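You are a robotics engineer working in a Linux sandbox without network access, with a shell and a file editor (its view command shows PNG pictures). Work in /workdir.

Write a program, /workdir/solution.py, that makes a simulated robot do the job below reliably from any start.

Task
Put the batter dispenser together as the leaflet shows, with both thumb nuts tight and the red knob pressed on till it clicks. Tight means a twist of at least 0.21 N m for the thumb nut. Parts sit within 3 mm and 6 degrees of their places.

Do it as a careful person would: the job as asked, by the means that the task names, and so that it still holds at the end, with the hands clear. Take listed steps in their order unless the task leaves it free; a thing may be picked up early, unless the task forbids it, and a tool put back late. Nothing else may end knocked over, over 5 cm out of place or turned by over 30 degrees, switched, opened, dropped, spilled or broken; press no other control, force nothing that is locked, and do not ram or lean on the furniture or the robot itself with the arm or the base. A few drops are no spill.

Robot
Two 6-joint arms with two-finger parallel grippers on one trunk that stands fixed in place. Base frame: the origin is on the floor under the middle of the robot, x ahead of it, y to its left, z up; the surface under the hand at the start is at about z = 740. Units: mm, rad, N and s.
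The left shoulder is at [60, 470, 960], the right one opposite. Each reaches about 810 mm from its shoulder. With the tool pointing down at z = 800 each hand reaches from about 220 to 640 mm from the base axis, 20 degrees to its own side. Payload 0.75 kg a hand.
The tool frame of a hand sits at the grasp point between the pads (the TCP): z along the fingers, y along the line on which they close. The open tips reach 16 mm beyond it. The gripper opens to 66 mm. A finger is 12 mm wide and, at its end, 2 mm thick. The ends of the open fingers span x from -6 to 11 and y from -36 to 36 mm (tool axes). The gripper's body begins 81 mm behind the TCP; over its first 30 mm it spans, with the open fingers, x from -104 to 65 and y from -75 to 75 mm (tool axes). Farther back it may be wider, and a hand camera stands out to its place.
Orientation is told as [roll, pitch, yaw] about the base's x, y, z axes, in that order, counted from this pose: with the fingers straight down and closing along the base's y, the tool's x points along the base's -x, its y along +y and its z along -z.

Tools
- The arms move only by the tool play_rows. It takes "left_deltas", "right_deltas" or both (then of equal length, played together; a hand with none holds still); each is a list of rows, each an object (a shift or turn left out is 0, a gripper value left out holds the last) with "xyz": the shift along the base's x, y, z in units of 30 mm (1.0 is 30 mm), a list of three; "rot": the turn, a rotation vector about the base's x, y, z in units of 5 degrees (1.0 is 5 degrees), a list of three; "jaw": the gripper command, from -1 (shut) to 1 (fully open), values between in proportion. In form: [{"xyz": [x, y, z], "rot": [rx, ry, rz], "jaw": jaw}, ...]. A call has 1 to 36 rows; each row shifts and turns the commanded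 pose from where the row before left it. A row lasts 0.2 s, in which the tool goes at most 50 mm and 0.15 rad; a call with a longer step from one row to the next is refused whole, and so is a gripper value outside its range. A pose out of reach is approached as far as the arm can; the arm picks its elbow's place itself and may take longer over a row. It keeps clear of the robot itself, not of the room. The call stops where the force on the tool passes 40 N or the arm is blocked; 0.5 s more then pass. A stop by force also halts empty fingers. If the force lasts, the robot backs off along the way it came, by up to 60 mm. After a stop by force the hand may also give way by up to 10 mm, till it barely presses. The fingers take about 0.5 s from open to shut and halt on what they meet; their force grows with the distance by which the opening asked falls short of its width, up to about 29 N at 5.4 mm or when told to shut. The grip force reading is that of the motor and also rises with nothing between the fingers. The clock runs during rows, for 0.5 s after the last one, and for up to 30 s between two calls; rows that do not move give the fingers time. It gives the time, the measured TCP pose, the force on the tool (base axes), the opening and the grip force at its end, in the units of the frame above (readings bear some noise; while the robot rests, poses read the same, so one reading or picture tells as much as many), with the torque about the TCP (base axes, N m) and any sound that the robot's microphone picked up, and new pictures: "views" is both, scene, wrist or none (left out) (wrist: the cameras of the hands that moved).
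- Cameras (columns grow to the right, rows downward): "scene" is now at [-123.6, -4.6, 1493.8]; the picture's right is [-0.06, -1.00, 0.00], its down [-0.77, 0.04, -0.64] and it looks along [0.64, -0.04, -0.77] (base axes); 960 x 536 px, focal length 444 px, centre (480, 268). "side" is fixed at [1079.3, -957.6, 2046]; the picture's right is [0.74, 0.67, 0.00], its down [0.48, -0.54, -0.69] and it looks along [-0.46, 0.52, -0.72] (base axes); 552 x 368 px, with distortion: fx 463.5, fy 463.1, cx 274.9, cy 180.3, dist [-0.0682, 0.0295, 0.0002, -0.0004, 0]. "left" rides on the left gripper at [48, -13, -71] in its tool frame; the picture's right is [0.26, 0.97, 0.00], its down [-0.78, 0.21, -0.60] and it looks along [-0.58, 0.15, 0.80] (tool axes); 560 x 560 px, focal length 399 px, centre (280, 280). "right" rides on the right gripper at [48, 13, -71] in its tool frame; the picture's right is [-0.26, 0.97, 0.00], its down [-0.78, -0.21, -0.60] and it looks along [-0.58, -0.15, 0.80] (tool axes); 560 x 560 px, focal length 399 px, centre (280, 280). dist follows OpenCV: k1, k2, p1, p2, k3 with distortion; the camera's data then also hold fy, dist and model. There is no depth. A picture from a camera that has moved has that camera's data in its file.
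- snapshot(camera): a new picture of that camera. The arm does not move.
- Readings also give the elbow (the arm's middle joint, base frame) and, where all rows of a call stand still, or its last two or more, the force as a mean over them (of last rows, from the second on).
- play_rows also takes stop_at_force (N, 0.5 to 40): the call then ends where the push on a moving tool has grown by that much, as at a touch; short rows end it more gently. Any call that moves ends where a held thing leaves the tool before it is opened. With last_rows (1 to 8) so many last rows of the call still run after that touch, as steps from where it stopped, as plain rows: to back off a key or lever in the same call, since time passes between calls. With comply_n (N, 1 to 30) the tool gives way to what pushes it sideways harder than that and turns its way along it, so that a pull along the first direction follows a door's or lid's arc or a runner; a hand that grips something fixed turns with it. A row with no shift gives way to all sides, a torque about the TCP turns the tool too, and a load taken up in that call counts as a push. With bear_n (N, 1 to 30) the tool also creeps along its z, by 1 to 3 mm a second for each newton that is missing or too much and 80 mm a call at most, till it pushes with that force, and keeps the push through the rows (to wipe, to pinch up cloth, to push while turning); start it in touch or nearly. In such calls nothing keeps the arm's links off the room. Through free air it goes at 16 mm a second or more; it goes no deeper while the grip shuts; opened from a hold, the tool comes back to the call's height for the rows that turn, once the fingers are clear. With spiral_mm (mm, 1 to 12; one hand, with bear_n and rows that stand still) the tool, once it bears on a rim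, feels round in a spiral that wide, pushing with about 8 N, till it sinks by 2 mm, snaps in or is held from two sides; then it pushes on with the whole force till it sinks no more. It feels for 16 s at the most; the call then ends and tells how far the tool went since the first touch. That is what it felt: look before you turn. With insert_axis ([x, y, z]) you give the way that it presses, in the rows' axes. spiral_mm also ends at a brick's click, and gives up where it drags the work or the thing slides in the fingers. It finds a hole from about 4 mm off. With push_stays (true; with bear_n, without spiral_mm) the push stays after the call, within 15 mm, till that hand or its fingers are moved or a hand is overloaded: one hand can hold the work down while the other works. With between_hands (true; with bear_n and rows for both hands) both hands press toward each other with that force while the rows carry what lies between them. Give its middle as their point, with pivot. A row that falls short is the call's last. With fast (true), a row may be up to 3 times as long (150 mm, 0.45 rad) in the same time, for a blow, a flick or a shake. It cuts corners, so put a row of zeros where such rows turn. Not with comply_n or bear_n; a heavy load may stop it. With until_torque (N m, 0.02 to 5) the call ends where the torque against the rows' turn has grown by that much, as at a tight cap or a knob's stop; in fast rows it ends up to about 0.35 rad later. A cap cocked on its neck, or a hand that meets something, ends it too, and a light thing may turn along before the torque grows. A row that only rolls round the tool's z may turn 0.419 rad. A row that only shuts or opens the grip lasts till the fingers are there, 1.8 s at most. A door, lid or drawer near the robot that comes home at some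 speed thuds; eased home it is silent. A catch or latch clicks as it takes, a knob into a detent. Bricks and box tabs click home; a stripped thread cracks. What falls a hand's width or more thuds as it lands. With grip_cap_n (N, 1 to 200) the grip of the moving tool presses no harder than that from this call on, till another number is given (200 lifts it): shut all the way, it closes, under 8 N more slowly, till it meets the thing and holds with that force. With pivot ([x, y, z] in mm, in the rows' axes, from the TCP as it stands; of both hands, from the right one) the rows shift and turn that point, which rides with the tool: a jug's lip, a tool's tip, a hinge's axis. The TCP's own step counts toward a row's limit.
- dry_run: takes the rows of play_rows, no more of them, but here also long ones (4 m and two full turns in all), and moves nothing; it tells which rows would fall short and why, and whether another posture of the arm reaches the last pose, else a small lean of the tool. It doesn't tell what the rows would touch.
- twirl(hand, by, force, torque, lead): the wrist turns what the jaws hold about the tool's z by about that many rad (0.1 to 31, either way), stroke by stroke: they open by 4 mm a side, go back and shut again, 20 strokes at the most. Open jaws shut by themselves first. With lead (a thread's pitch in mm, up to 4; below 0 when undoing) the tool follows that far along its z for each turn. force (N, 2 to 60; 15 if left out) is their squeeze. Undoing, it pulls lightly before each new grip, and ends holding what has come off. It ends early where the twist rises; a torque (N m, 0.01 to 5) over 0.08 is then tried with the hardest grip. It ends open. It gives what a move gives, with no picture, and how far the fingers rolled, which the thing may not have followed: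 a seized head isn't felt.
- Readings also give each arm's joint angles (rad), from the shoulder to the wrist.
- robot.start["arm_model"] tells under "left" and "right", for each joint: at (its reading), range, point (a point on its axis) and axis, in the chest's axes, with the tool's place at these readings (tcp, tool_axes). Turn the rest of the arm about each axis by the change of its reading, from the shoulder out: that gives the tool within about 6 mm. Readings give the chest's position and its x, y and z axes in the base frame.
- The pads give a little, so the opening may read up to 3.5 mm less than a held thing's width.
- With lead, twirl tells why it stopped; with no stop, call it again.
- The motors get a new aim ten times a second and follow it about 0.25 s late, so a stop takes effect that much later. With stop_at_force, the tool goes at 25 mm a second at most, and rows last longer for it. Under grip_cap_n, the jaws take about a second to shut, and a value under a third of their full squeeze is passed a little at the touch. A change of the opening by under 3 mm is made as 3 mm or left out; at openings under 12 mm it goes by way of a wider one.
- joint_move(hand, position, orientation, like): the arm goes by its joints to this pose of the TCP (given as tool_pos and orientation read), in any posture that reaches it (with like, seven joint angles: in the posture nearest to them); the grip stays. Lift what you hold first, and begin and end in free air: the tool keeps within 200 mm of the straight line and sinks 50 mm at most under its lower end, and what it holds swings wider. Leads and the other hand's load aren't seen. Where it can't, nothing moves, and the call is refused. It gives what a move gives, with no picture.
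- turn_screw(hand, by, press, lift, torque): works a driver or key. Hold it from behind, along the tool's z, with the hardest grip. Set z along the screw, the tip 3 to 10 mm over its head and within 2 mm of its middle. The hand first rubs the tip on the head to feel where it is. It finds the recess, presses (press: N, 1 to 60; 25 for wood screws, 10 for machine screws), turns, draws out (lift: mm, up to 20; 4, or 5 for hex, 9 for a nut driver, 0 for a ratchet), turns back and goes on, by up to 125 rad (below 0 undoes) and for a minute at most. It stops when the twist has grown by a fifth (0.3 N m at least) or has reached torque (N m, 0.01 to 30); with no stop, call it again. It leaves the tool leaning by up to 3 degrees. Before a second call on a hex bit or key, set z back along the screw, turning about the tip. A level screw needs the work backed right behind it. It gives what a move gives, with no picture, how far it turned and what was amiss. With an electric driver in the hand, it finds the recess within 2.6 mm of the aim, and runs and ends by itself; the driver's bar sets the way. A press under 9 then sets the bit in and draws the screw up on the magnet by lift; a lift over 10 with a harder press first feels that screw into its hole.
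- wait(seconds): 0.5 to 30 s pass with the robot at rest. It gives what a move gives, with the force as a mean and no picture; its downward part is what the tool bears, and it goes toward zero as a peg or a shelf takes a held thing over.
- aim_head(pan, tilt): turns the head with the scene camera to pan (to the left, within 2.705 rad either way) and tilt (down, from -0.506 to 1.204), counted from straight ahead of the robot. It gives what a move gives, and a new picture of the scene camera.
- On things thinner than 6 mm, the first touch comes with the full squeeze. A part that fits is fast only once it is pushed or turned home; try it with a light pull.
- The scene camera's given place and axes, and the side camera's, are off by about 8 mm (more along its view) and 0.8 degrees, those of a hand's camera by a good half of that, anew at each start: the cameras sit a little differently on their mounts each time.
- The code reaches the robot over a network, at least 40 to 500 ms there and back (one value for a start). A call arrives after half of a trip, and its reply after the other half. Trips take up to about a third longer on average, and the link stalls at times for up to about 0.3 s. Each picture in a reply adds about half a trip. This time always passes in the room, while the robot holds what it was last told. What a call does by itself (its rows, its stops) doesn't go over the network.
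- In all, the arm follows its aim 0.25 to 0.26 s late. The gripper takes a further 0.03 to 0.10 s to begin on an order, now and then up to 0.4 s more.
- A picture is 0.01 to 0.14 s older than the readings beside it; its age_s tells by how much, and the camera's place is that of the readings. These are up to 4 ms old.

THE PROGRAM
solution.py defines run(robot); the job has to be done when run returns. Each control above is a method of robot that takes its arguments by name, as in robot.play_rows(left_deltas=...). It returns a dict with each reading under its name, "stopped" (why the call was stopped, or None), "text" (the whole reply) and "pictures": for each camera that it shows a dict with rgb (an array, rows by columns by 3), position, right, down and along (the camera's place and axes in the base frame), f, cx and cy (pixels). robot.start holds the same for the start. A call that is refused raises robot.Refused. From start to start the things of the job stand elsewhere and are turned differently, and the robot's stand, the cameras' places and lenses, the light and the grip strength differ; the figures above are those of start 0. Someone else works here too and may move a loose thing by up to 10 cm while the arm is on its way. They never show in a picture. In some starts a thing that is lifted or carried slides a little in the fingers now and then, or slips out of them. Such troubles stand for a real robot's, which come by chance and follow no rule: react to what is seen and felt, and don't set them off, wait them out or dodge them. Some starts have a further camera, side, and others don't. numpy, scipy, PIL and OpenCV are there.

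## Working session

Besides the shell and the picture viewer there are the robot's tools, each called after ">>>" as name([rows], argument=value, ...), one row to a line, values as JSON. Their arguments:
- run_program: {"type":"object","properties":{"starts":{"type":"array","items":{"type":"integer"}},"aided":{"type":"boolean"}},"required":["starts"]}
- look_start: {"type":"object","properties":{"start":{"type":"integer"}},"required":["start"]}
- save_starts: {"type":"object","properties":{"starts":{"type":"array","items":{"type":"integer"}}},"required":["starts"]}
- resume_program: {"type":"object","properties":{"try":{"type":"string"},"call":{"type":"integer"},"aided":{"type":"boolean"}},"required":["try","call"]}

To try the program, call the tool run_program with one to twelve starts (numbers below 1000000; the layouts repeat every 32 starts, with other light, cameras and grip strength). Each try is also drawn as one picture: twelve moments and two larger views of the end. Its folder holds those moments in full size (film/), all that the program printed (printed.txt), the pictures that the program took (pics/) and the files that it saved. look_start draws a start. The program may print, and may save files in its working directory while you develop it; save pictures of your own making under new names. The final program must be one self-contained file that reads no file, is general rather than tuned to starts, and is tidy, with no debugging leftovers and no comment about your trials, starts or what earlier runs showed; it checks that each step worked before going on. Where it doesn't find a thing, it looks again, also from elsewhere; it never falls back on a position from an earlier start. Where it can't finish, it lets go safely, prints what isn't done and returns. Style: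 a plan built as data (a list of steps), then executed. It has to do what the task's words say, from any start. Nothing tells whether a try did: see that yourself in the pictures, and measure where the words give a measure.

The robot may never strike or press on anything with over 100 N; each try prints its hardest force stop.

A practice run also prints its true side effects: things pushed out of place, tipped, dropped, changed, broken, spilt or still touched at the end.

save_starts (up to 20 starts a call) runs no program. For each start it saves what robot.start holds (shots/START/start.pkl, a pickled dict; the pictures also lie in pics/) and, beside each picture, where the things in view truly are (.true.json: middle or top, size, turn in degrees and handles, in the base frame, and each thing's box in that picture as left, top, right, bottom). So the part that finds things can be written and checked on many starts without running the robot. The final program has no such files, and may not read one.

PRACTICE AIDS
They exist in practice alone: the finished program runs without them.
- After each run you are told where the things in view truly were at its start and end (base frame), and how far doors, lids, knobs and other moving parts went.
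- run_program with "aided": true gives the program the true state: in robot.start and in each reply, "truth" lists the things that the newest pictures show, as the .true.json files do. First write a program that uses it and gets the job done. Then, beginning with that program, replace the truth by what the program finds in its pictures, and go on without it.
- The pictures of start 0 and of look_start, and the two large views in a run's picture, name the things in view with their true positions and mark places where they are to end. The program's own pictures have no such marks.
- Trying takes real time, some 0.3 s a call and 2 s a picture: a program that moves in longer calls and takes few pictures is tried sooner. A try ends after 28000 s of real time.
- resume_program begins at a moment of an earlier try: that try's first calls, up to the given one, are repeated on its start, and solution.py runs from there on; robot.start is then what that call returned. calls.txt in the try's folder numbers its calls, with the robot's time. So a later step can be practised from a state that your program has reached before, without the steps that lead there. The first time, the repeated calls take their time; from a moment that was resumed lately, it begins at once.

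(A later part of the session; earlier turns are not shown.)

```bash
cd /workdir; cat src/65_eyes.py src/60_cell.py
```

```text
# ---------------------------------------------------------------- finding things

# Poses of the left tool (x, y, z, heading, lean, roll), mirrored for the right, that between
# them show the whole table and work every joint through its range.
SURVEY = [(300, 300, 965, -10, 0, 0), (240, 300, 965, -75, -30, 0), (240, 360, 965, 60, -15, 60), (300, 120, 965, 105, -30, 0),
          (240, 120, 965, 0, 40, 0), (240, 0, 965, 30, 40, 0), (300, 60, 965, -20, 10, 0), (300, 0, 965, -75, -10, 0),
          (400, 140, 965, -50, 15, 0), (540, 240, 965, -90, -15, 0), (480, 120, 965, 60, -15, 0), (540, 240, 1000, 60, -15, 0),
          (540, 360, 965, -120, 40, 0), (540, 420, 965, -120, -15, 30), (300, 360, 965, -60, 40, 0)]
AREAS = grid([310, 510], [-270, -90, 90, 270], [TABLE])


class Eyes(Cell):
    """Finds out where things are."""

    def tour(self):
        """Views of the whole table from well above it, with each hand in turn."""
        views = []
        for arm in self.arms:
            self.park(arm.other)
            side = np.sign(arm.links.shoulder[1])
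            for x, y, z, heading, lean, roll in SURVEY:
                T = frame([x, side * y, z], pointing(side * heading, lean) @ spin(side * roll))
                with suppress(Trouble):
                    self.travel(arm, T, 66, alone=True)
                    views.append(arm.look())
        return views

    def survey(self, views):
        """Calibrates the arms by the views, and finds the workplace, whose frame is used from then on."""
        doubt = calibrate(views, self.arms)
        pose = sweep(WORKPLACE, np.eye(4), grid(np.arange(-100, 160, 6), np.arange(-200, 220, 6), [0]), views)
        workplace = fit(Guess(WORKPLACE, pose, [5, 5, 3, 0.5, 0.5, 1]), views)
        note("workplace", workplace.pose[:3, 3], workplace.score, doubt.reshape(2, -1)[:, 6:9].max())
        if workplace.score < 0.5:
            raise Trouble("the workplace is not to be seen")
        for arm in self.arms:
            arm.stand = inverse(workplace.pose) @ arm.stand
        for view in views:
            view.locate()
        leaflet = sweep(LEAFLET, LEAFLET_POSE, grid([0], np.arange(-140, 120, 2), [0]), views)
        self.fixtures, self.backdrop = fixture_points(leaflet[1, 3] - 214), [(LEAFLET, leaflet)]
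        note("leaflet", leaflet[1, 3])

    def table_spots(self, fallen):
        """Where a loose thing's middle may be: on the table, a board or the rack, and after a fall on the base."""
        spots = grid(np.arange(228, 670, 4), np.arange(-376, 344, 4))
        spots = spots[(spots[:, 0] < 590) | (spots[:, 1] < self.backdrop[0][1][1, 3] - 210)]
        rack = spots[(abs(spots - RACK[:2]) < [34, 44]).all(1)]
        spots = np.vstack([np.c_[spots, ground(spots)], np.insert(rack, 2, RACK[2], 1)])
        for base in (thing for thing in self.things if thing.name == "base" and thing.pose is not None):
            on_base = (abs(carry(inverse(base.pose), spots)[:, :2]) < [94, 54]).all(1)
            spots[on_base, 2] = TABLE + 14
            spots = spots[~on_base | fallen]
        for shape, pose in self.scenery():
            spots = spots[cKDTree(carry(pose, shape.skin)).query(spots + 11 * UP, distance_upper_bound=9)[0] > 9]
        return spots

    def overlaps(self, guess):
        """Whether a guess is where a known thing is."""
        points = carry(guess.pose, guess.shape.corners)
        return any((cKDTree(carry(pose, shape.skin)).query(points)[0] < 4.5).mean() > 0.4 for shape, pose in self.scenery())

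    def candidates(self, kind, views, spots, fallen):
        """Fitted guesses, each with its views, at the few spots where a kind of part seems to lie."""
        shape, rests, others = kind.shape, kind.fallen if fallen else kind.usual, self.screens()
        spots = spots[(spots[:, :2] % (8 if shape.radius > 90 else 4) == 0).all(1)]
        if len(spots) == 0 or not views:
            return
        scores, ways = scan(shape, rests, spots, views, others, 2 + shape.radius / 50), rests[:, 2, 2].round(2)
        for way in np.unique(ways):
            best = scores[ways == way].max(0)
            for _ in range(6):
                spot = best.argmax()
                if best[spot] < max(0.35, 0.68 * scores.max()):
                    break
                best[norm(spots - spots[spot], axis=1) < 20] = 0
                rest = rests[ways == way][scores[ways == way, spot].argmax()]
                guess = loose_guess(shape, frame(spots[spot]) @ rest, 2.5, 3.5, 1.8)
                near = best_views(views, guess, others, 5)
                yield fit(guess, near, others), near
                note("   maybe", [n for n in KINDS if KINDS[n] is kind][0], scores[ways == way, spot].max(), guess.score, guess.seen, show(guess.pose @ guess.pivot))

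    def find(self, things, views, spots, fallen=False):
        """Seeks the things at the spots, and gives a pose to each that the views show."""
        found = [pair for kind in dict.fromkeys(t.kind for t in things) for pair in self.candidates(kind, views, spots, fallen)]
        for guess, near in sorted(found, key=lambda pair: -pair[0].score - 0.03 * pair[0].pose[2, 2]):
            thing = next((thing for thing in things if thing.pose is None and thing.kind.shape is guess.shape), None)
            if thing and guess.score > 0.5 and not self.overlaps(guess) and (thing.name != "spring" or ribbed(guess, near)):
                thing.pose, thing.views, thing.score = guess.pose, near, guess.score
                note("found", thing.name, guess.score, show(guess.pose @ guess.pivot))

    def look_round(self, centre, nearest):
        """Views of a place from three sides, by whichever hands are empty."""
        views = []
        for arm in sorted(self.arms, key=lambda arm: norm(arm.rest[:3, 3] - centre)):
            if not self.held(arm) and len(views) < 3:
                self.park(arm.other)
                for _ in range(3 - len(views)):
                    views += self.watch(arm, centre, [view.eye for view in views], nearest)
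        return views

    def seek(self, thing, centre, radius, nearest):
        """Looks at a place anew; tells whether the thing lies within `radius` of it."""
        views, thing.pose = self.look_round(centre, nearest), None
        spots = self.table_spots(True)
        self.find([thing], views, spots[norm((spots - centre)[:, :2], axis=1) < radius], True)
        note("sought", thing.name, centre, len(views), thing.pose is not None)
        return thing.pose is not None

    def inspect(self, thing):
        """Tells whether a thing is also to be seen from close by where it seems to be."""
        thing.last_seen = thing.centre
        return self.seek(thing, thing.centre, 20, 120 + 1.2 * thing.kind.shape.radius)

    def locate(self, thing):
        """Seeks a lost thing, first where it was last seen and then ever farther from there."""
        if thing.pose is None:
            start = [] if thing.last_seen is None else [np.r_[thing.last_seen[:2], TABLE]]
            areas = start + sorted(AREAS, key=lambda area: sum(norm(area - place) for place in start))
            if not any(self.seek(thing, area, 150, 240) and self.inspect(thing) for area in areas):
                raise Trouble(f"the {thing.name} is nowhere to be seen")

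    def take_stock(self):
        """Finds the workplace and every part on it."""
        self.things, views = [], self.tour()
        self.survey(views)
        for names in KIT:
            self.things += [Thing(name) for name in names]
            self.find(self.things[-len(names):], views, self.table_spots(False))
        for thing in self.things:
            if thing.pose is not None and thing.score < 0.72 and thing.shape.radius < 40:
                self.inspect(thing)
        for thing in self.things:
            self.locate(thing)

    def refit(self, thing, views, scales=(1, 4, 10), good=0.35, enough=0.85):
        """Fits a thing to the views, searching ever wider while the fit is not good `enough`; tells whether it was seen."""
        best = None
        for scale in scales:
            guess = fit(thing.guess(scale), views, self.screens(thing))
            if best is None or guess.merit > best.merit + 0.05 * best.seen + 3:
                best, chosen = guess, scale
            if best.score > enough - 0.05 * scale:
                break
        if best.score > good:
            self.put(thing, best.pose)
        note("refit", thing.name, chosen, best.moved, best.doubt, best.score, best.seen)
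        thing.in_view = best.seen > 40
        return best.score > good

    def confirm(self, thing, view):
        """Makes sure from a new view that a loose thing is still where it was, and betters its pose."""
        before = thing.pose
        if not self.refit(thing, [view], (1, 3), 0.45):
            thing.lose()
            raise Trouble(f"the {thing.name} is no longer where it was")
        alone, thing.pose = thing.guess(), before
        both = fit(thing.guess(), thing.views[-3:] + [view], self.screens(thing))
        agrees = judge(both, [view], self.screens(thing)) > judge(alone, [view], self.screens(thing)) - 0.15
        thing.pose, thing.views = (both.pose, thing.views + [view]) if agrees else (alone.pose, [view])


# ---------------------------------------------------------------- the two arms at the workplace

def note(*words):
    pass


class Cell:
    """The arms, the things and the moves that are planned among them."""

    def __init__(self, robot):
        self.bench = Bench(robot)
        self.arms, self.things, self.rng = self.bench.arms, [], np.random.default_rng(0)
        self.fixtures, self.backdrop, self.doubted = unseen_points(), [], False

    def held(self, arm):
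        return next((thing for thing in self.things if thing.arm is arm), None)

    def load(self, arm):
        thing = self.held(arm)
        return thing and (thing.shape, thing.pose)

    def put(self, thing, pose):
        """Gives a thing a new pose; what is mounted on it goes along."""
        for rider in self.things:
            if rider.host is thing:
                self.put(rider, pose @ inverse(thing.pose) @ rider.pose)
        thing.pose = pose

    def scenery(self, without=()):
        """Shapes and poses of the things whose places are known."""
        return [(t.shape, t.world) for t in self.things if t.pose is not None and t not in without]

    def screens(self, *without):
        """What may stand between a camera and the things left out."""
        return self.scenery(without) + self.backdrop

    def clutter(self, arm=None, without=(), more=()):
        """What is in an arm's way; with no arm named, the other one counts as parked."""
        platform = grid(np.arange(0, 190, 12), np.arange(-420, 420, 12), [835])
        shapes = self.scenery([*without, *(thing for thing in self.things if thing.arm)]) + list(more)
        points = [self.fixtures, carry(self.arms[0].stand, platform)] + [carry(pose, s.skin) for s, pose in shapes]
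        balls = arm and arm_balls(arm.other, arm.other.q, arm.other.opening, self.load(arm.other))
        return Clutter(np.vstack(points), balls)

    def travel(self, arm, T, opening=None, alone=False):
        """Takes the tool to T by a free way; unless it is to move `alone`, the other arm makes room if it has to."""
        goal = arm.joints(T)
        for attempt in range(3 if arm.links.room(goal) > -0.04 else 0):
            if attempt and not alone:
                self.park(arm.other)
            way = self.clutter(arm).route(arm, goal, max(arm.opening, opening or 0), self.load(arm), self.rng)
            if way is None and alone:
                break
            if way and all(arm.follow([stop], opening=opening) for stop in way):
                return
            note("STOPPED", arm.name, way is None, self.bench.reply["stopped"])
            if way and self.bench.reply["stopped"]:
                raise Trouble(f"the {arm.name} arm was stopped on its way")
        raise Trouble(f"the {arm.name} arm has no free way")

    def park(self, arm):
        """Takes an arm to its resting place, if it can get there."""
        if norm(gap(arm.tool, arm.rest)[:3]) > 30:
            with suppress(Trouble):
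                self.travel(arm, arm.rest, alone=True)

    def make_way(self, arm, T):
        """Parks the other arm if the straight way to T passes close by it."""
        if self.clutter(arm).gaps(arm, arm.line(arm.tool, T), arm.opening + 12)[:, 1].min() < 10:
            self.park(arm.other)

    def strain(self, arm, poses, opening, clutter, rise, back=45):
        """How awkward each tool pose is to work at; infinite where it cannot be done.

        The tool must also be free `rise` above the pose and `back` behind it.
        """
        flat, which = np.unique(poses.reshape(-1, 16).round(3) + 0, axis=0, return_inverse=True)
        T = flat.reshape(-1, 4, 4)
        stages = [T, raised(T, rise / 2), raised(T, rise), T @ frame([0, 0, -back / 2]), T @ frame([0, 0, -back])]
        q = arm.joints(np.stack(stages, 1))
        room, cost = arm.links.room(q).min(1), np.full(len(T), np.inf)
        ok = (room > 0.02) & (T[:, 2, 2] < 0.2)
        if ok.any():
            clear = clutter.clearance(arm, q[ok], opening).min(1)
            lean = np.degrees(np.arccos(np.clip(-T[ok, 2, 2], -1, 1)))
            backward = np.degrees(np.arcsin(np.clip(T[ok, 2, 0], 0, 1)))
            cost[ok] = (np.where(clear > -1, 6 / np.maximum(clear, 1) + 3 * np.maximum(1 - clear, 0), np.inf)
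                        + (lean / 45) ** 2 + backward / 30 + 8 * np.maximum(0.25 - room[ok], 0)
                        + 0.1 * q[ok, 0, 5] ** 2 + 0.3 * q[ok, 0, 3] ** 2)
        return cost[which].reshape(poses.shape[:-2])

    def vantages(self, arm, points, apart=(), nearest=130):
        """The best tool poses for seeing the points, from another side than the eyes `apart`."""
        view, centre, other = arm.first_view, points.mean(0), arm.other
        heading, lean, far = grid(ROUND, [-20, 0, 15, 30, 45, 60, 75], nearest * 1.28 ** np.arange(5)).T
        aim = view.rays([280, 170]) @ view.tools[arm][:3, :3]
        R = pointing(heading, lean)
        T = frame(centre - far[:, None] * (R @ aim) - R @ view.mount[:3, 3], R)
        T = T[arm.links.room(arm.joints(T)) > 0.06]
        T = T[self.clutter(arm).clearance(arm, arm.joints(T), 66) > 24] if len(T) else T
        T = np.vstack([T, [arm.tool]]) if arm.opening > 60 else T
        if len(T) == 0:
            return []
        eyes = carry(T, view.mount[:3, 3])
        near = points + 14 * unit(eyes[:, None] - points)
        covered = hidden(near.reshape(-1, 3), np.repeat(eyes, len(points), 0), self.scenery(),
                         arm_balls(other, other.q, other.opening)).reshape(len(T), -1)
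        seen = view.shows(view.project(carry(view.tools[arm] @ inverse(T), points)), 50) & ~covered
        ways = unit(eyes - centre)
        cost = (norm(eyes - centre, axis=1) / 150 + 4 * (1 - seen.mean(1)) + 3 * (ways[:, 2] - 0.7) ** 2
                + 0.2 * norm(arm.joints(T) - arm.q, axis=1))
        for eye in apart:
            alike = ways @ unit(eye - centre)
            cost += 1.5 * alike ** 2 + 2 * (alike > 0.95)
        return [T[i] for i in np.argsort(cost)[:3] if seen[i].any()]

    def watch(self, arm, points, apart=(), nearest=130):
        """Points an empty hand's camera at the points; gives its view in a list, empty if there is none."""
        for T in self.vantages(arm, np.atleast_2d(points), apart, nearest):
            with suppress(Trouble):
                if norm(gap(T, arm.tool)) > 7 or arm.opening < 60:
                    self.travel(arm, T, 66, alone=True)
                return [arm.look()]
        return []

    def withdraw(self, arm):
        """Draws the hand straight away from whatever it is close to."""
        clutter, T, choices = self.clutter(arm), arm.tool, []
        for up, back in grid([0, 20, 45], [0, 25, 45, 70])[1:]:
            end = raised(T, up) @ frame([0, 0, -back])
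            path = arm.line(T, end)
            if arm.links.room(path).min() > -0.04:
                clear = clutter.clearance(arm, path, arm.opening, self.load(arm))
                choices.append((3 * min(clear.min(), 4) + min(clear[-1], 18) - 0.05 * (up + back), len(choices), end))
        if choices:
            arm.slide(max(choices)[2], 12)
```

```bash
cd /workdir; cat src/80_build.py
```

```text
# ---------------------------------------------------------------- putting parts together

ROD_TIP, ROD_SEAT, SPRING_TOP = (0, 0, 134), (0, 0, 56), (0, 0, 29.5)
STUDS = [(SPAN, 0, 177), (-SPAN, 0, 177)]
NUT_TIGHT, KNOB_TOP = 166.8, (0, 0, 147)
SNUG = 0.14  # N m; a nut that runs freely takes less


class Gate(NamedTuple):
    """Where a part that is lowered onto its seat first meets its `host`: at the host's `marks`, `height` above the seat."""
    host: str
    height: float
    marks: list


class Seat(NamedTuple):
    """A part's place in the base's frame, the gates on its way down, and the `host` that then bears it.

    It is aimed to `within` mm, let go `drop` above its place, and may then sink by `sinks`.
    """
    part: str
    at: tuple
    gates: list
    host: str = "base"
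    drop: float = 0.0
    within: float = 0.7
    sinks: float = 0.0

    @property
    def home(self):
        return next(gate for gate in self.gates if gate.host == self.host)


class Builder(Hands):
    """Does the steps of the plan."""

    def named(self, name):
        return next(thing for thing in self.things if thing.name == name)

    def line_up(self, thing, arm, gate, scale=1.0):
        """Looks at a part and a gate with both hands and fits the two to each other; tells whether the part was seen."""
        host = self.named(gate.host)
        marks, views = carry(host.pose, gate.marks), [arm.look()]
        for mark in sorted(marks, key=lambda mark: norm(mark - arm.other.tool[:3, 3])):
            near = mark + 8 * unit(views[0].eye - mark)
            eyes = [views[0].eye] if views[0].sees(near[None], self.scenery(), 20)[0] else []
            for _ in range(2 - len(eyes) if len(marks) == 1 else 1):
                views += self.watch(arm.other, mark, eyes)
                eyes.append(views[-1].eye)
        if not self.refit(host, views, (1, 4, 11) if host.name == "base" else (1, 4), 0.42) and host.in_view:
            self.doubted = True
            raise Trouble(f"the {host.name} is not where it was")
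        if not self.refit(thing, views, (scale, 4, 10)):
            return False
        guesses = [host.guess(), thing.guess()]
        polish(guesses, views, self.screens(thing, host), marks, reaches=(4, 3, 2, 2))
        self.put(host, guesses[0].pose)
        self.put(thing, guesses[1].pose)
        note("  lined", guesses[0].moved, guesses[1].moved, guesses[1].doubt)
        return True

    def find_base(self):
        """Finds the base anew if it has been missed."""
        base = self.named("base")
        if self.doubted and not self.refit(base, self.look_round(base.centre, 230), (2, 6, 14), 0.5):
            self.put(base, self.search_base(base))
        for rod in (thing for thing in self.things if self.doubted and thing.name == "rod" and thing.host):
            self.put(rod, base.pose @ frame(ROD_SEAT))
        self.doubted = False
        return base

    def search_base(self, base):
        """The pose of a base that has been moved, sought from above all that may stand on it."""
        things, fixtures, bare = self.things, self.fixtures, Thing("base")
        top = max(carry(thing.pose, thing.shape.skin)[:, 2].max() for thing in things if thing is base or thing.host)
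        self.things = [thing for thing in things if thing is not base and not thing.host]
        self.fixtures = np.vstack([fixtures, grid(*[np.arange(-180, 181, 15)] * 2, [0]) + [*base.centre[:2], top]])
        try:
            if not self.seek(bare, base.centre, 130, 300):
                raise Trouble("the base is nowhere to be seen")
        finally:
            self.things, self.fixtures = things, fixtures
        return max(bare.pose @ base.kind.turns, key=lambda pose: pose[:, 0] @ base.pose[:, 0])

    def target(self, seat, gate, turned):
        """Where the part is to end: on the base's seat, or wherever the loose thing that it goes over stands."""
        T = self.named("base").pose @ frame(seat.at) @ turned
        if gate.host != "base":
            T[:2, 3] = carry(self.named(gate.host).pose, gate.marks[0])[:2]
        return T

    def approach(self, seat):
        """The pose in which a part is let go, and how high above that it is brought in."""
        return self.named("base").pose @ frame(seat.at + seat.drop * UP), seat.gates[0].height + 16 - seat.drop

    def choose(self, seat, taken=()):
        """The loose part for a seat: of two like ones, that which lies farther along the base's x axis."""
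        loose = [thing for thing in self.things if thing.name == seat.part and not thing.host and thing not in taken]
        for thing in loose:
            self.locate(thing)
        return max(loose, key=lambda thing: (thing.arm is not None, thing.centre @ self.named("base").pose[:3, 0]))

    def make_room(self, seats):
        """Moves each part that could not be fetched once the assembly has grown."""
        base, built, taken = self.named("base"), [], []
        base.pose = max(base.pose @ base.kind.turns, key=lambda pose: pose[:2, 0] @ [0.6, 0.8])
        for seat in seats:
            thing, (end, rise) = self.choose(seat, taken), self.approach(seat)
            if thing.arm:
                self.put_aside(thing)
            now, then = (self.best_carry(thing, thing.pose, end, rise, self.clutter(without=taken + [thing], more=more))[0]
                         for more in ([], built))
            note("room", thing.name, now, then)
            if thing.shape.radius < 40 and then > max(now + 3, 7) or then > now + 20:
                self.relay(thing, end, rise, built, then)
            built.append((thing.shape, base.pose @ frame(seat.at)))
            taken.append(thing)

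    def scrub(self, thing, pose):
        """Rubs the held part round in a small spiral, and to and fro, while pressing it toward `pose`."""
        twist = min(3, 60 / norm(thing.shape.skin[:, :2], axis=1).max())
        path = [nudge(pose, np.r_[spin(angle) @ [min(0.5 + angle / 350, 2), 0, 0], 0, 0, twist * np.sin(angle / 25)])
                for angle in range(0, 900, 30)]
        thing.arm.play(thing.arm.joints(np.array(path + [pose]) @ inverse(thing.pose)), pressing=True)

    def pass_gate(self, thing, seat, gate, turned):
        """Aims the held part at a gate and lowers it through, trying again a little aside where it catches."""
        arm = thing.arm

        def entry(height):
            return frame(offset + (gate.height + height) * UP) @ self.target(seat, gate, turned)

        def sinks(depth, needed):
            arm.slide(entry(-depth) @ inverse(thing.pose), 1.5, pressing=True)
            note("peck", gap(thing.world, entry(0)), arm.reading("force"))
            if gap(entry(0), thing.world)[2] < needed:
                self.scrub(thing, entry(1 - depth))
                note("scrub", gap(thing.world, entry(0)), arm.reading("force"))
            return gap(entry(0), thing.world)[2] >= needed

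        for attempt in range(8):
            offset = spin(137.5 * attempt) @ [0.65 * max(attempt - 1, 0) ** 0.5, 0, 0]
            for _ in range(3):
                before = entry(0) @ inverse(thing.pose)
                self.feel(thing)
                if not self.line_up(thing, arm, gate):
                    raise Trouble(f"the {thing.name} is not to be seen in the hand")
                change = norm(gap(entry(0) @ inverse(thing.pose), before))
                if change > 15:
                    raise Trouble(f"the {thing.name} has shifted")
                self.make_way(arm, entry(-5) @ inverse(thing.pose))
                arm.slide(entry(7) @ inverse(thing.pose), 8)
                if change < 4:
                    break
            arm.slide(entry(3) @ inverse(thing.pose), 8)
            arm.settle(entry(3) @ inverse(thing.pose), seat.within, 3)
            note("hover", gap(thing.world, entry(0)))
            if sinks(5, 1.5) and (gate.height < 6 or sinks(9, 4.2)):
                return
            arm.slide(raised(arm.tool, 7), 4)
        raise Trouble(f"the {thing.name} does not go in")

    def sits(self, thing, arm, seat, turned, above, aside=4):
        """Looks whether a part is on its seat, or at most `above` over it and `aside` beside it."""
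        seen = self.line_up(thing, arm, seat.home, 1.7)
        off = gap(thing.world, self.target(seat, seat.home, turned))
        note("sits", thing.name, seen, off)
        return seen and norm(off[:2]) < aside and -seat.sinks - 4 < off[2] < above and tilt_of(turned @ inverse(thing.world)) < 14

    def lower(self, thing, seat, turned):
        """Takes the held part down through its gates; it is lifted out again if it does not get to its seat."""
        arm, first = thing.arm, seat.gates[0]
        try:
            for gate in seat.gates:
                self.pass_gate(thing, seat, gate, turned)
            for attempt in range(3):
                end = raised(self.target(seat, seat.gates[-1], turned), seat.drop or -2)
                self.make_way(arm, end @ inverse(thing.pose))
                arm.slide(end @ inverse(thing.pose), 2.5, pressing=True)
                if gap(thing.world, end)[2] > 6 and attempt != 1:
                    self.scrub(thing, raised(end, gap(thing.world, end)[2] - 4))
                    continue
                self.feel(thing)
                if self.sits(thing, arm, seat, turned, 3 * seat.drop + 4, 6):
                    return
            raise Trouble(f"the {thing.name} did not reach its seat")
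        except Trouble:
            if thing.arm:
                height = gap(thing.world, self.target(seat, first, turned))[2]
                self.park(arm.other)
                arm.slide(raised(arm.tool, max(first.height + 14 - height, 5)), 5)
            raise

    def mount(self, seat):
        """Takes a loose part to its seat, and makes sure that it stays there."""
        base = self.find_base()
        thing, (end, rise), first = self.choose(seat), self.approach(seat), seat.gates[0]
        turned, arm = inverse(end) @ self.fetch(thing, end, rise), thing.arm
        self.travel(arm, raised(self.target(seat, first, turned), first.height + 12) @ inverse(thing.pose))
        self.lower(thing, seat, turned)
        self.let_go(thing)
        thing.pose = self.target(seat, seat.home, np.eye(4))
        if not any(self.sits(thing, arm, seat, np.eye(4), 3) for _ in range(2)):
            self.doubted = True
            raise Trouble(f"the {thing.name} did not stay in its seat")
        thing.host = self.named(seat.host)
        if thing.host is base and thing.name not in ("rod", "nut"):
            base.shape = base.shape.plus(thing.shape, seat.at)
            self.things.remove(thing)

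    def mounted(self, seat):
        """The part on a seat, which is put there first if it is missing."""
        place = carry(self.find_base().pose, seat.at)
        for thing in self.things:
            if thing.name == seat.part and thing.host and norm(thing.pose[:3, 3] - place) < 50:
                return thing
        self.mount(seat)
        return self.mounted(seat)

    def stroke(self, nut):
        """The arm and the row of tool poses, in the nut's frame, that give the nut the best turn."""
        clutter, best = self.clutter(without=[nut]), (-np.inf, None, None)
        leans, headings = np.arange(0, 51, 10), np.arange(360, -180, -15)
        grips = holds([12], headings, leans).reshape(len(headings), len(leans), 4, 4).swapaxes(0, 1)
        for arm in self.arms:
            for row, costs in zip(grips, self.strain(arm, nut.pose @ grips, 44, clutter, 10, 30)):
                for start, count in product(range(24), range(4, 12)):
                    merit = min(count, 9) / 2 - costs[start:start + count].max()
                    best = max(best, (merit, arm, row[start:start + count]), key=lambda choice: choice[0])
        if best[1] is None:
            raise Trouble("no hand can turn the nut")
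        return best[1:]

    def nut_height(self, nut):
        """How far a nut still is from lying on the bar."""
        return inverse(nut.host.pose)[2] @ nut.pose[:, 3] - NUT_TIGHT

    def twist(self, nut, arm, grips, torque, step):
        """Grips a nut, turns it along the grips and lets go; gives the turns made, and whether the torque ended them."""
        arm.slide(nut.pose @ grips[0], 8)
        arm.settle(nut.pose @ grips[0], 1.2, 2)
        width, start = arm.grip(0), arm.tool
        if abs(width - nut.kind.width) > 3.5:
            arm.grip(44)
            self.withdraw(arm)
            self.doubted = True
            if width < 10 and not self.refit(nut, self.look_round(nut.centre, 130), good=0.45):
                nut.lose()
            raise Trouble("the fingers missed the nut")
        lead = min((len(grips) - 1) / 24, self.nut_height(nut))
        arm.follow(arm.joints(raised(nut.pose, -lead) @ grips[1:]), step, pressing=True, until_torque=torque)
        turns, stopped = -gap(arm.tool, start)[5] / 360, self.bench.reply["stopped"] or ""
        note("turn", width, turns * 360, torque, arm.reading("wrist_torque"), stopped[:60])
        nut.pose = raised(nut.pose, -min(turns, self.nut_height(nut)))
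        arm.grip(44)
        arm.follow(arm.joints(nut.pose @ grips[:max(1, int(24 * turns))][::-1]))
        return turns, "torque" in stopped or "left the tool" in stopped

    def wind(self, nut, arm, grips, torque):
        """Runs a nut down for a few turns, and pulls it up whenever it resists; tells whether it is tight.

        It is tight once it withstands the torque twice, or once the fingers' hardest grip keeps slipping on it.
        """
        turned = stiff = withstood = 0
        while turned < 3.4 or stiff:
            turns, stopped = self.twist(nut, arm, grips, SNUG, 30)
            turned, stiff = turned + max(turns, 0.1), stiff + 1 if stopped else 0
            withstood = withstood + self.twist(nut, arm, grips[:3], torque, 8)[1] if stopped else 0
            if withstood == 2 or stiff == 4:
                return True
        return False

    def tighten(self, seat, torque):
        """Screws a nut down until it lies on the bar and withstands the torque."""
        nut, base = self.mounted(seat), self.named("base")
        for _ in range(4):
            nut.pose = base.pose @ frame([*seat.at[:2], np.clip(NUT_TIGHT + self.nut_height(nut), NUT_TIGHT, seat.at[2])])
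            arm, grips = self.stroke(nut)
            note("stroke", arm.name, len(grips), np.degrees(np.arccos(-grips[0, 2, 2])))
            self.park(arm.other)
            self.travel(arm, nut.pose @ grips[0] @ frame([0, 0, -30]), 44)
            tight = self.wind(nut, arm, grips, torque)
            self.withdraw(arm)
            if not self.sits(nut, arm, seat, np.eye(4), 3):
                self.doubted = True
                raise Trouble("the nut is not to be seen on its stud")
            if tight and self.nut_height(nut) < 1.6:
                return
        raise Trouble("the nut does not come tight")

    def press(self, seat):
        """Presses the knob with the shut fingertips, ever harder, until it clicks."""
        knob, rod = self.mounted(seat), self.named("rod")
        tips = np.array([frame(carry(rod.pose, KNOB_TOP), pointing(heading, lean)) @ frame([-4 - min(0.3 * lean, 3), 0, -16])
                         for heading in ROUND for lean in (0, 10, 20, 30, 40)])
        costs = np.array([self.strain(arm, tips, 0, self.clutter(without=[knob]), 15, 20) for arm in self.arms])
        if costs.min() == np.inf:
            raise Trouble("no hand can press the knob")
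        arm, T = self.arms[costs.min(1).argmin()], tips[costs.min(0).argmin()]
        note("press", arm.name, costs.min(), np.degrees(np.arccos(-T[2, 2])))
        self.park(arm.other)
        self.travel(arm, raised(T, 18), 0)
        arm.slide(raised(T, 5), 5)
        arm.settle(raised(T, 5), 1)
        aim, unloaded = T, arm.reading("force")[2]
        while not self.clicked() and arm.reading("force")[2] - unloaded < 36 and gap(T, arm.tool)[2] < 12 and gap(T, aim)[2] < 90:
            drift = gap(T, arm.tool) * [1, 1, 0, 1, 1, 1]
            aim = raised(nudge(aim, 0.8 * drift), -4)
            note("pressing", gap(arm.tool, T), gap(aim, T), arm.reading("force"))
            if not arm.play(arm.line(nudge(aim, np.r_[0, 0, 2, 0, 0, 0]), aim), pressing=True):
                break
        arm.play(arm.line(arm.place(arm.aim), raised(T, 18)), pressing=True)
        if not self.clicked():
            arm.grip(66)
            if not self.sits(knob, arm, seat, np.eye(4), 3):
                knob.lose()
            raise Trouble("the knob did not click")

    def clicked(self):
        return any(word in sound for sound in self.bench.sounds for word in ("snap", "click"))

    def recover(self, afresh):
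        """Gets the hands clear after trouble; to start `afresh`, what they hold is set down."""
        for arm in self.arms:
            if not self.held(arm) and norm(gap(arm.tool, arm.rest)[:3]) > 30:
                self.withdraw(arm)
                self.park(arm)
        for thing in [thing for thing in self.things if thing.arm]:
            self.feel(thing)
            if afresh:
                self.put_aside(thing)

    def stand_clear(self):
        """Sets down what the hands hold, and parks them."""
        for arm in 2 * self.arms:
            with suppress(Trouble):
                if self.held(arm):
                    self.put_aside(self.held(arm))
            self.park(arm)
```

```bash
cd /workdir; cat src/30_view.py src/32_fit.py src/35_calib.py
```

```text
# ---------------------------------------------------------------- pictures

FINGER = np.array([(-1, 0.3, 16), (8.5, 0.3, 16), (-1, 2, 16), (8.5, 2, 16),
                   (-15, 3, -55), (31, 3, -55), (-12, 25, -55), (27, 25, -55)])


def finger_mask(project, opening, size):
    """The pixels that the hand leaves free; `project` takes points in the tool's frame."""
    hand = np.zeros(size, np.uint8)
    for side in (-1, 1):
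        corners = (FINGER + [0, opening / 2, 0]) * [1, side, 1]
        cv2.fillConvexPoly(hand, cv2.convexHull(project(corners).astype(np.int32)), 1)
    hand[int(420 + 2 * opening):] = 1
    return cv2.dilate(hand, np.ones((13, 13), np.uint8)) == 0


def pick_pixels(image, pixels, *planes):
    """The image's values at the nearest pixels that it has."""
    x, y = (np.clip(pixels[..., i] + 0.5, 0, image.shape[-1 - i] - 1).astype(int) for i in (0, 1))
    return image[(*planes, y, x)]


class View:
    """A hand camera's picture, with the joint angles of both arms when it was taken."""

    def __init__(self, reply, arm):
        picture = reply["pictures"][arm.name]
        self.arm, self.rgb, self.f = arm, picture["rgb"], picture["f"]
        self.centre = np.array([picture["cx"], picture["cy"]]) - 0.5
        axes = np.c_[picture["right"], picture["down"], picture["along"]]
        self.joints = {a: a.links.read(reply) for a in (arm, arm.other)}
        self.openings = {a: reply[a.name + "_gripper_width"] for a in (arm, arm.other)}
        camera = frame(picture["position"], Rotation.from_matrix(axes).as_matrix())
        self.mount = inverse(arm.links.pose(self.joints[arm])) @ camera
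        self.spots = self.distances = None
        self.locate()

    def locate(self):
        """Works out the camera's pose and what the arms hide, by their present calibration."""
        other = self.arm.other
        self.tools = {arm: arm.place(q) for arm, q in self.joints.items()}
        self.other_arm = arm_balls(other, self.joints[other], self.openings[other])
        self.move(np.zeros(6))
        self.free = finger_mask(lambda points: self.project(carry(self.tools[self.arm], points)),
                                self.openings[self.arm], self.rgb.shape[:2])

    def move(self, shift):
        self.shift, self.camera = shift, nudge(self.arm.camera(self.joints[self.arm], self.mount), shift)
        self.eye = self.camera[:3, 3]

    def anchor(self, arm):
        """The frame in which a thing's pose is told: the room's, or that of the tool that holds it."""
        return np.eye(4) if arm is None else self.tools[arm]

    @property
    def soft(self):
        return cv2.GaussianBlur(self.rgb.astype(np.float32), (0, 0), 0.7)

    def slope(self, points, normals):
        """How far each point's image moves along its normal for each mm that the point moves."""
        Q = (points - self.eye) @ self.camera[:3, :3]
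        return self.f / Q[:, 2:] * np.c_[normals, -(normals * Q[:, :2]).sum(1) / Q[:, 2]] @ self.camera[:3, :3].T

    def project(self, points):
        Q = (points - self.eye) @ self.camera[:3, :3]
        return self.f * Q[..., :2] / np.maximum(Q[..., 2:], 1e-3) + self.centre

    def rays(self, pixels):
        flat = (np.asarray(pixels, float) - self.centre) / self.f
        return unit(np.concatenate([flat, np.ones_like(flat[..., :1])], -1)) @ self.camera[:3, :3].T

    def shows(self, pixels, margin=3):
        size = np.array(self.free.shape[::-1])
        return ((pixels > margin) & (pixels < size - 1 - margin)).all(-1) & pick_pixels(self.free, pixels)

    def sees(self, points, others, margin=3):
        """Which of the points are in the picture, with neither the shapes `others` nor an arm before them."""
        seen = self.shows(self.project(points), margin) & (norm(points - self.eye, axis=1) > 20)
        seen[seen] = ~hidden(points[seen], self.eye, others, self.other_arm)
        return seen

    @cached_property
    def colours(self):
        """For each colour, how far (pixels) it is to the nearest patch of it."""
        red, green, blue = np.moveaxis(self.soft + 8, 2, 0)
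        dim = red < 0.6 * np.percentile(red[self.free], 75)
        patches = {"red": red > 1.55 * np.maximum(green, blue), "teal": np.minimum(green, blue) > 1.1 * red,
                   "dark": dim & (red < 1.5 * blue) & (green < 1.25 * red)}
        patches = {name: ndimage.binary_erosion(patch & self.free) for name, patch in patches.items()}
        return {name: np.minimum(cv2.distanceTransform((~patch).astype(np.uint8), cv2.DIST_L2, 3), 255).astype(np.uint8)
                for name, patch in patches.items()}

    def features(self):
        """Pixels and descriptions of the picture's distinct spots."""
        if self.spots is None:
            mask = ndimage.binary_erosion(self.free, iterations=8).astype(np.uint8)
            sift = cv2.SIFT_create(900, contrastThreshold=0.012)
            keys, marks = sift.detectAndCompute(cv2.cvtColor(self.rgb, cv2.COLOR_RGB2GRAY), mask)
            marks = np.sqrt(marks / marks.sum(1, keepdims=True)) if keys else None
            self.spots = np.array([key.pt for key in keys]).reshape(-1, 2) - 0.25, marks
        return self.spots

    def edge_distance(self, pixels, normals):
        """How far (pixels) it is to the nearest edge that runs the same way."""
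        if self.distances is None:
            tone = np.log(cv2.GaussianBlur(self.soft, (0, 0), 0.9) + 25)
            dx, dy = (cv2.Sobel(tone, cv2.CV_32F, *order) / 8 for order in [(1, 0), (0, 1)])
            channel = (dx * dx + dy * dy).argmax(2)[..., None]
            dx, dy = (np.take_along_axis(d, channel, 2)[..., 0] for d in (dx, dy))
            least = max(0.009, 2.5 * np.median(np.hypot(dx, dy)[self.free]))
            edges = cv2.Canny((1e4 * dx).astype(np.int16), (1e4 * dy).astype(np.int16),
                              1e4 * least, 1.6e4 * least, L2gradient=True) > 0
            way = np.arctan2(dy, dx) * 8 / np.pi
            self.distances = np.zeros((8,) + edges.shape, np.uint8)
            for k in range(8):
                like = edges & self.free & (abs((way - k + 4) % 8 - 4) < 1)
                far = cv2.distanceTransform((~like).astype(np.uint8), cv2.DIST_L2, 3)
                self.distances[k] = np.minimum(4 * far, 255)
        k = np.round(np.arctan2(normals[..., 1], normals[..., 0]) * 8 / np.pi).astype(int) % 8
        return pick_pixels(self.distances, pixels, k) / np.float32(4)

    def edges_across(self, pixels, normals, reach):
        """Offsets and strengths (0 to 1) of the edges met within `reach` along each normal."""
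        steps = np.arange(-reach - 1.5, reach + 1.51, 0.5)
        line = pixels[:, None] + steps[:, None] * normals[:, None]
        along, soft = (normals[:, ::-1] * [-1, 1])[:, None], self.soft
        tones = sum(cv2.remap(soft, (line + a * along).astype(np.float32), None, cv2.INTER_CUBIC,
                              borderMode=cv2.BORDER_REPLICATE) for a in (-1.5, 0, 1.5)) / 3
        slope = np.sqrt(((tones[:, 2:] - tones[:, :-2]) ** 2).mean(2))
        left, middle, right = slope[:, :-2], slope[:, 1:-1], slope[:, 2:]
        contrast = middle / (tones[:, 2:-2].mean(2) + 25)
        peak = (middle > left) & (middle >= right) & (contrast > 0.012)
        offset = steps[2:-2] + 0.25 * (left - right) / np.minimum(left - 2 * middle + right, -1e-9)
        return np.where(peak, offset, 0), np.where(peak, contrast / (contrast + 0.05), 0)


# ---------------------------------------------------------------- fitting shapes to pictures

VIEW_SPREAD = np.array([1.2, 1.2, 1.2, 0.25, 0.25, 0.25])


class Guess:
    """A shape's pose, in the room or in the hand of `arm`, to be bettered from pictures.

    It is held toward its first value by `spread`: mm along, and degrees about,
    the room's or the hand's axes, turning about the shape's point `pivot`.
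    """

    def __init__(self, shape, pose, spread, pivot=None, arm=None):
        self.shape, self.pose, self.first, self.arm = shape, pose, pose, arm
        self.spread = self.doubt = np.array(spread, float)
        self.pivot = frame(shape.middle if pivot is None else pivot)
        self.score = self.seen = 0

    def nudged(self, pose, x):
        """The pose after the nudge(s) x."""
        centred = pose @ self.pivot
        turned = Rotation.from_rotvec(np.radians(x[..., 3:])).as_matrix() @ centred[:3, :3]
        return frame(centred[:3, 3] + x[..., :3], turned) @ inverse(self.pivot)

    @property
    def moved(self):
        return gap(self.pose @ self.pivot, self.first @ self.pivot)

    @property
    def merit(self):
        """The outline that the pictures bear out, less that which they belie."""
        return (self.score - 0.35) * self.seen


class Sight:
    """The part of a guess's outline that one view would show, in about `count` points at most.

    `others` are the (shape, pose) of things in the room that may stand in the way.
    """

    def __init__(self, view, guess, count, others=()):
        self.view, self.anchor = view, view.anchor(guess.arm)
        world = self.anchor @ guess.pose
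        points, ways = guess.shape.outline(carry(inverse(world), view.eye), guess.shape.length / count)
        seen = view.sees(carry(world, points), others)
        self.points, self.ways = points[seen], ways[seen]

    def pixels(self, poses):
        """Where the outline falls in the picture, and its normals there."""
        world = self.anchor @ poses
        at = self.view.project(carry(world, self.points))
        along = unit(self.view.project(carry(world, self.points + 0.1 * self.ways)) - at)
        return at, along[..., ::-1] * [-1, 1]

    def matches(self, poses, slack):
        """For each pose, how many outline points have a like edge within `slack` pixels."""
        return np.exp(-0.5 * (self.view.edge_distance(*self.pixels(poses)) / slack) ** 2).sum(-1)


def passes(points, eyes, centres, radii):
    """Which of the lines from the points to their eyes pass through any of the balls."""
    way, to = (eyes - points)[:, None], centres - points[:, None]
    share = np.clip((to * way).sum(2) / (way * way).sum(2), 0, 1)
    return (norm(to - share[..., None] * way, axis=2) < radii).any(1)


def hidden(points, eye, shapes, balls):
    """Which points are hidden from the eye(s) by the placed shapes or by the balls."""
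    eyes = np.broadcast_to(eye, points.shape)
    hit = passes(points, eyes, *balls)
    for shape, pose in shapes:
        near = passes(points, eyes, carry(pose, shape.middle), shape.radius) & ~hit
        if near.any():
            hit[near] = shape.hides(carry(inverse(pose), points[near]), carry(inverse(pose), eyes[near]))
    return hit


def others_than(guess, guesses, view, others):
    return list(others) + [(g.shape, view.anchor(g.arm) @ g.pose) for g in guesses if g is not guess]


def polish(guesses, views, others=(), focus=None, reaches=(6, 4, 3, 2, 2)):
    """Draws the guesses' outlines onto the nearby edges, to a fraction of a pixel.

    With `focus`, the edges near these points count most, and every view but the
    first may shift a little, so that the guesses come out right against each other.
    """
    loose = [] if focus is None else views[1:]
    spread = np.concatenate([guess.spread for guess in guesses] + [VIEW_SPREAD] * len(loose))
    for reach in reaches:
        rows, offsets, strengths, weights = [], [], [], []
        for (i, guess), view in product(enumerate(guesses), views):
            sight = Sight(view, guess, 400 if focus is None else 1000, others_than(guess, guesses, view, others))
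            if len(sight.points) == 0:
                continue
            at, normals = sight.pixels(guess.pose)
            world = sight.anchor @ guess.pose
            there, axes = carry(world, sight.points), sight.anchor[:3, :3]
            slope, J = view.slope(there, normals), np.zeros((len(at), len(spread)))
            lever = np.radians(there - (world @ guess.pivot)[:3, 3])
            J[:, 6 * i:6 * i + 6] = np.c_[slope @ axes, np.cross(lever, slope) @ axes]
            if view in loose:
                k = 6 * (len(guesses) + loose.index(view))
                J[:, k:k + 6] = -np.c_[slope, np.cross(np.radians(there - view.eye), slope)]
            offset, strength = view.edges_across(at, normals, reach)
            apart = 0 * at[:, 0] if focus is None else norm(there[:, None] - focus, axis=2).min(1)
            rows.append(J)
            offsets.append(offset)
            strengths.append(strength)
            weights.append(0.15 / (1 + (apart / 50) ** 2))
        if not rows:
            return
        J, offset, strength, x = np.vstack(rows), np.vstack(offsets), np.vstack(strengths), 0 * spread
        strayed = np.concatenate([guess.moved for guess in guesses] + [view.shift for view in loose])
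        for scale in np.geomspace(0.5 * reach, max(0.2 * reach, 0.6), 6):
            share = strength * np.exp(-0.5 * ((offset - (J @ x)[:, None]) / scale) ** 2)
            total = share.sum(1) + 1e-9
            weight = np.concatenate(weights) * total / (total + 0.25) * np.minimum(1, 1.5 * share.max(1))
            weight /= max(scale, 1) ** 2
            H = J.T @ (weight[:, None] * J) + np.diag(spread ** -2)
            x = np.linalg.solve(H, J.T @ (weight * (share * offset).sum(1) / total) - strayed / spread ** 2)
        x, doubts = x.reshape(-1, 6), np.sqrt(np.diag(np.linalg.inv(H))).reshape(-1, 6)
        for guess, step, doubt in zip(guesses, x, doubts):
            guess.pose, guess.doubt = guess.nudged(guess.pose, step), doubt
        for view, step in zip(loose, x[len(guesses):]):
            view.move(view.shift + step)


def judge(guess, views, others=()):
    """Scores a guess by the share of its visible outline that the pictures bear out."""
    sights = [Sight(view, guess, 400, others) for view in views]
    guess.seen = sum(len(sight.points) for sight in sights)
    guess.score = sum(sight.matches(guess.pose, 1.5) for sight in sights) / (guess.seen + 10)
    return guess.score


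def fit(guess, views, others=()):
    """Finds the pose that fits the pictures best: by a narrowing random search, then polished."""
    rng, best, plain = np.random.default_rng(0), np.zeros((1, 6)), copy(guess)
    for width, slack in [(1, 6), (0.5, 4), (0.3, 3), (0.15, 2), (0.08, 1.5)]:
        sights = [Sight(view, guess, 90, others) for view in views]
        x = np.vstack([best, best[rng.integers(len(best), size=700)] + width * guess.spread * rng.normal(size=(700, 6))])
        poses = guess.nudged(guess.first, x)
        score = sum(s.matches(poses, slack) for s in sights) / (sum(len(s.points) for s in sights) + 1)
        order = np.argsort(0.004 * ((x / guess.spread) ** 2).sum(1) - score)
        best, guess.pose = x[order[:10]], poses[order[0]]
    for start in (guess, plain):
        polish([start], views, others)
        judge(start, views, others)
    if plain.merit >= guess.merit:
        vars(guess).update(vars(plain))
    return guess


def scan(shape, rests, spots, views, others, slack):
    """How well the shape fits, to within `slack` mm, in each of its `rests` (rows) at each of the spots (columns)."""
    hits, seen = np.zeros((2, len(rests), len(spots)))
    middles = spots + np.mean(carry(rests, shape.middle), 0)
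    tiles = np.unique(spots[:, :2] // 110, axis=0, return_inverse=True)[1].ravel()
    clear = np.array([view.sees(middles, others) for view in views])
    sizes = np.array([view.f / norm(middles - view.eye, axis=1) for view in views]) * clear
    clear &= sizes >= np.sort(sizes, 0)[-6:][0]
    if shape.colour:
        tinted = np.array([pick_pixels(view.colours[shape.colour], view.project(middles)) for view in views]) < 9 * sizes
        clear &= (tinted & clear).sum(0) > 0.6 * clear.sum(0)
    for view, visible, size in zip(views, clear, sizes):
        for tile, (k, rest) in product(np.unique(tiles[visible]), enumerate(rests)):
            here = visible & (tiles == tile)
            pose = frame(spots[here].mean(0)) @ rest
            points, ways = shape.outline(carry(inverse(pose), view.eye), shape.length / 70)
            along = view.project(carry(pose, points + 0.1 * ways)) - view.project(carry(pose, points))
            at = view.project(spots[here][:, None] + carry(rest, points))
            shown, far = view.shows(at), view.edge_distance(at, along[:, ::-1] * [-1, 1]) / size[here][:, None]
            hits[k, here] += (shown * np.exp(-0.5 * (far / slack) ** 2)).sum(1)
            seen[k, here] += shown.sum(1)
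    return hits / (seen + 15)


def sweep(shape, pose, shifts, views):
    """Of the shifts of a large shape from `pose`, the one that fits the pictures best, as a pose."""
    points, ways = shape.outline(carry(inverse(pose), [0, 0, 3000]), 14)
    hits, seen = np.zeros((2, len(shifts)))
    for view in views:
        at = view.project(shifts[:, None] + carry(pose, points))
        along = view.project(shifts[:, None] + carry(pose, points + 0.1 * ways)) - at
        shown = view.shows(at)
        hits += (shown * np.exp(-0.5 * (view.edge_distance(at, along[..., ::-1] * [-1, 1]) / 4) ** 2)).sum(1)
        seen += shown.sum(1)
    return frame(shifts[(hits / (seen + 15)).argmax()]) @ pose


def ribbed(guess, views):
    """Whether the views show edges across a shape's axis over much of its length, as a coil has."""
    axis = carry(guess.pose, np.linspace(0.3, 1.7, 20)[:, None] * guess.shape.middle)
    lines = [view.project(axis) for view in views]
    far = [view.edge_distance(at, 0 * at + at[-1] - at[0]) * norm(view.eye - axis[0]) / view.f for view, at in zip(views, lines)]
    return np.mean(np.less(far, 2)) > 0.22


def best_views(views, guess, others, count):
    """The few views that show the most of a guess, and the largest."""
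    sizes = [len(Sight(view, guess, 60, others).points) / norm(view.eye - guess.pose[:3, 3]) ** 1.5 for view in views]
    return [views[i] for i in np.argsort(sizes)[::-1][:count] if sizes[i] > 0]
# ---------------------------------------------------------------- calibration

def shared_spots(a, b):
    """Rays, each in its camera's axes, to up to 60 spots that two views share."""
    (u, marks_a), (v, marks_b) = a.features(), b.features()
    if min(len(u), len(v)) < 12:
        return np.zeros((0, 6))
    distance = np.sqrt(np.maximum(2 - 2 * marks_a @ marks_b.T, 0))
    best, second = np.partition(distance, 1)[:, :2].T
    match = distance.argmin(1)
    keep = (best < 0.8 * second) & (distance.argmin(0)[match] == np.arange(len(u)))
    u, v, base = u[keep], v[match[keep]], a.eye - b.eye
    keep = abs(np.cross(a.rays(u), b.rays(v)) @ base) < 0.2 * norm(base) + 15
    u, v = u[keep], v[keep]
    if len(u) < 12 or norm(base) < 30:
        return np.zeros((0, 6))
    good = cv2.findEssentialMat((u - a.centre) / a.f, (v - b.centre) / b.f, np.eye(3), cv2.RANSAC, 0.999, 1 / a.f)[1]
    if good is None or good.sum() < max(12, 0.35 * len(u)):
        return np.zeros((0, 6))
    rays = np.c_[a.rays(u) @ a.camera[:3, :3], b.rays(v) @ b.camera[:3, :3]][good[:, 0] > 0]
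    return rays[np.random.default_rng(0).permutation(len(rays))[:60]]


def calibrate(views, arms):
    """Finds the arms' errors (see Arm.error) under which the two rays to each spot meet.

    Gives how uncertain each error remains, as a share of its spread beforehand.
    """
    found = [(i, j, shared_spots(views[i], views[j])) for i in range(len(views)) for j in range(i)]
    one, two = np.repeat([pair[:2] for pair in found], [len(pair[2]) for pair in found], 0).T
    rays = np.vstack([pair[2] for pair in found])
    spread = np.tile(Arm.ERROR_SPREAD, len(arms))

    def misses(x):
        for arm, error in zip(arms, x.reshape(len(arms), -1)):
            arm.error = error.copy()
        poses = np.array([view.arm.camera(view.joints[view.arm], view.mount) for view in views])
        a = (poses[one, :3, :3] @ rays[:, :3, None])[..., 0]
        b = (poses[two, :3, :3] @ rays[:, 3:, None])[..., 0]
        base = poses[one, :3, 3] - poses[two, :3, 3]
        across_a, across_b = np.cross(base, a), np.cross(base, b)
        return views[0].f * (across_a * b).sum(1) / np.hypot(norm(across_a, axis=1), norm(across_b, axis=1))

    x = np.concatenate([arm.error for arm in arms])
    for scale in (20, 12, 8, 5, 3, 2, 1.5, 1, 0.7, 0.7, 0.7):
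        miss = misses(x)
        J = np.stack([(misses(x + 1e-3 * step) - miss) / 1e-3 for step in np.eye(len(x))], 1)
        weight = 0.1 / max(1, scale) ** 2 / (1 + (miss / scale) ** 2)
        H = J.T @ (weight[:, None] * J) + np.diag(spread ** -2)
        x = x - np.linalg.solve(H, J.T @ (weight * miss) + x / spread ** 2)
    calibrate.debug = np.median(abs(misses(x))), len(rays)
    misses(x)
    for view in views:
        view.locate()
    return np.sqrt(np.diag(np.linalg.inv(H))) / spread
```

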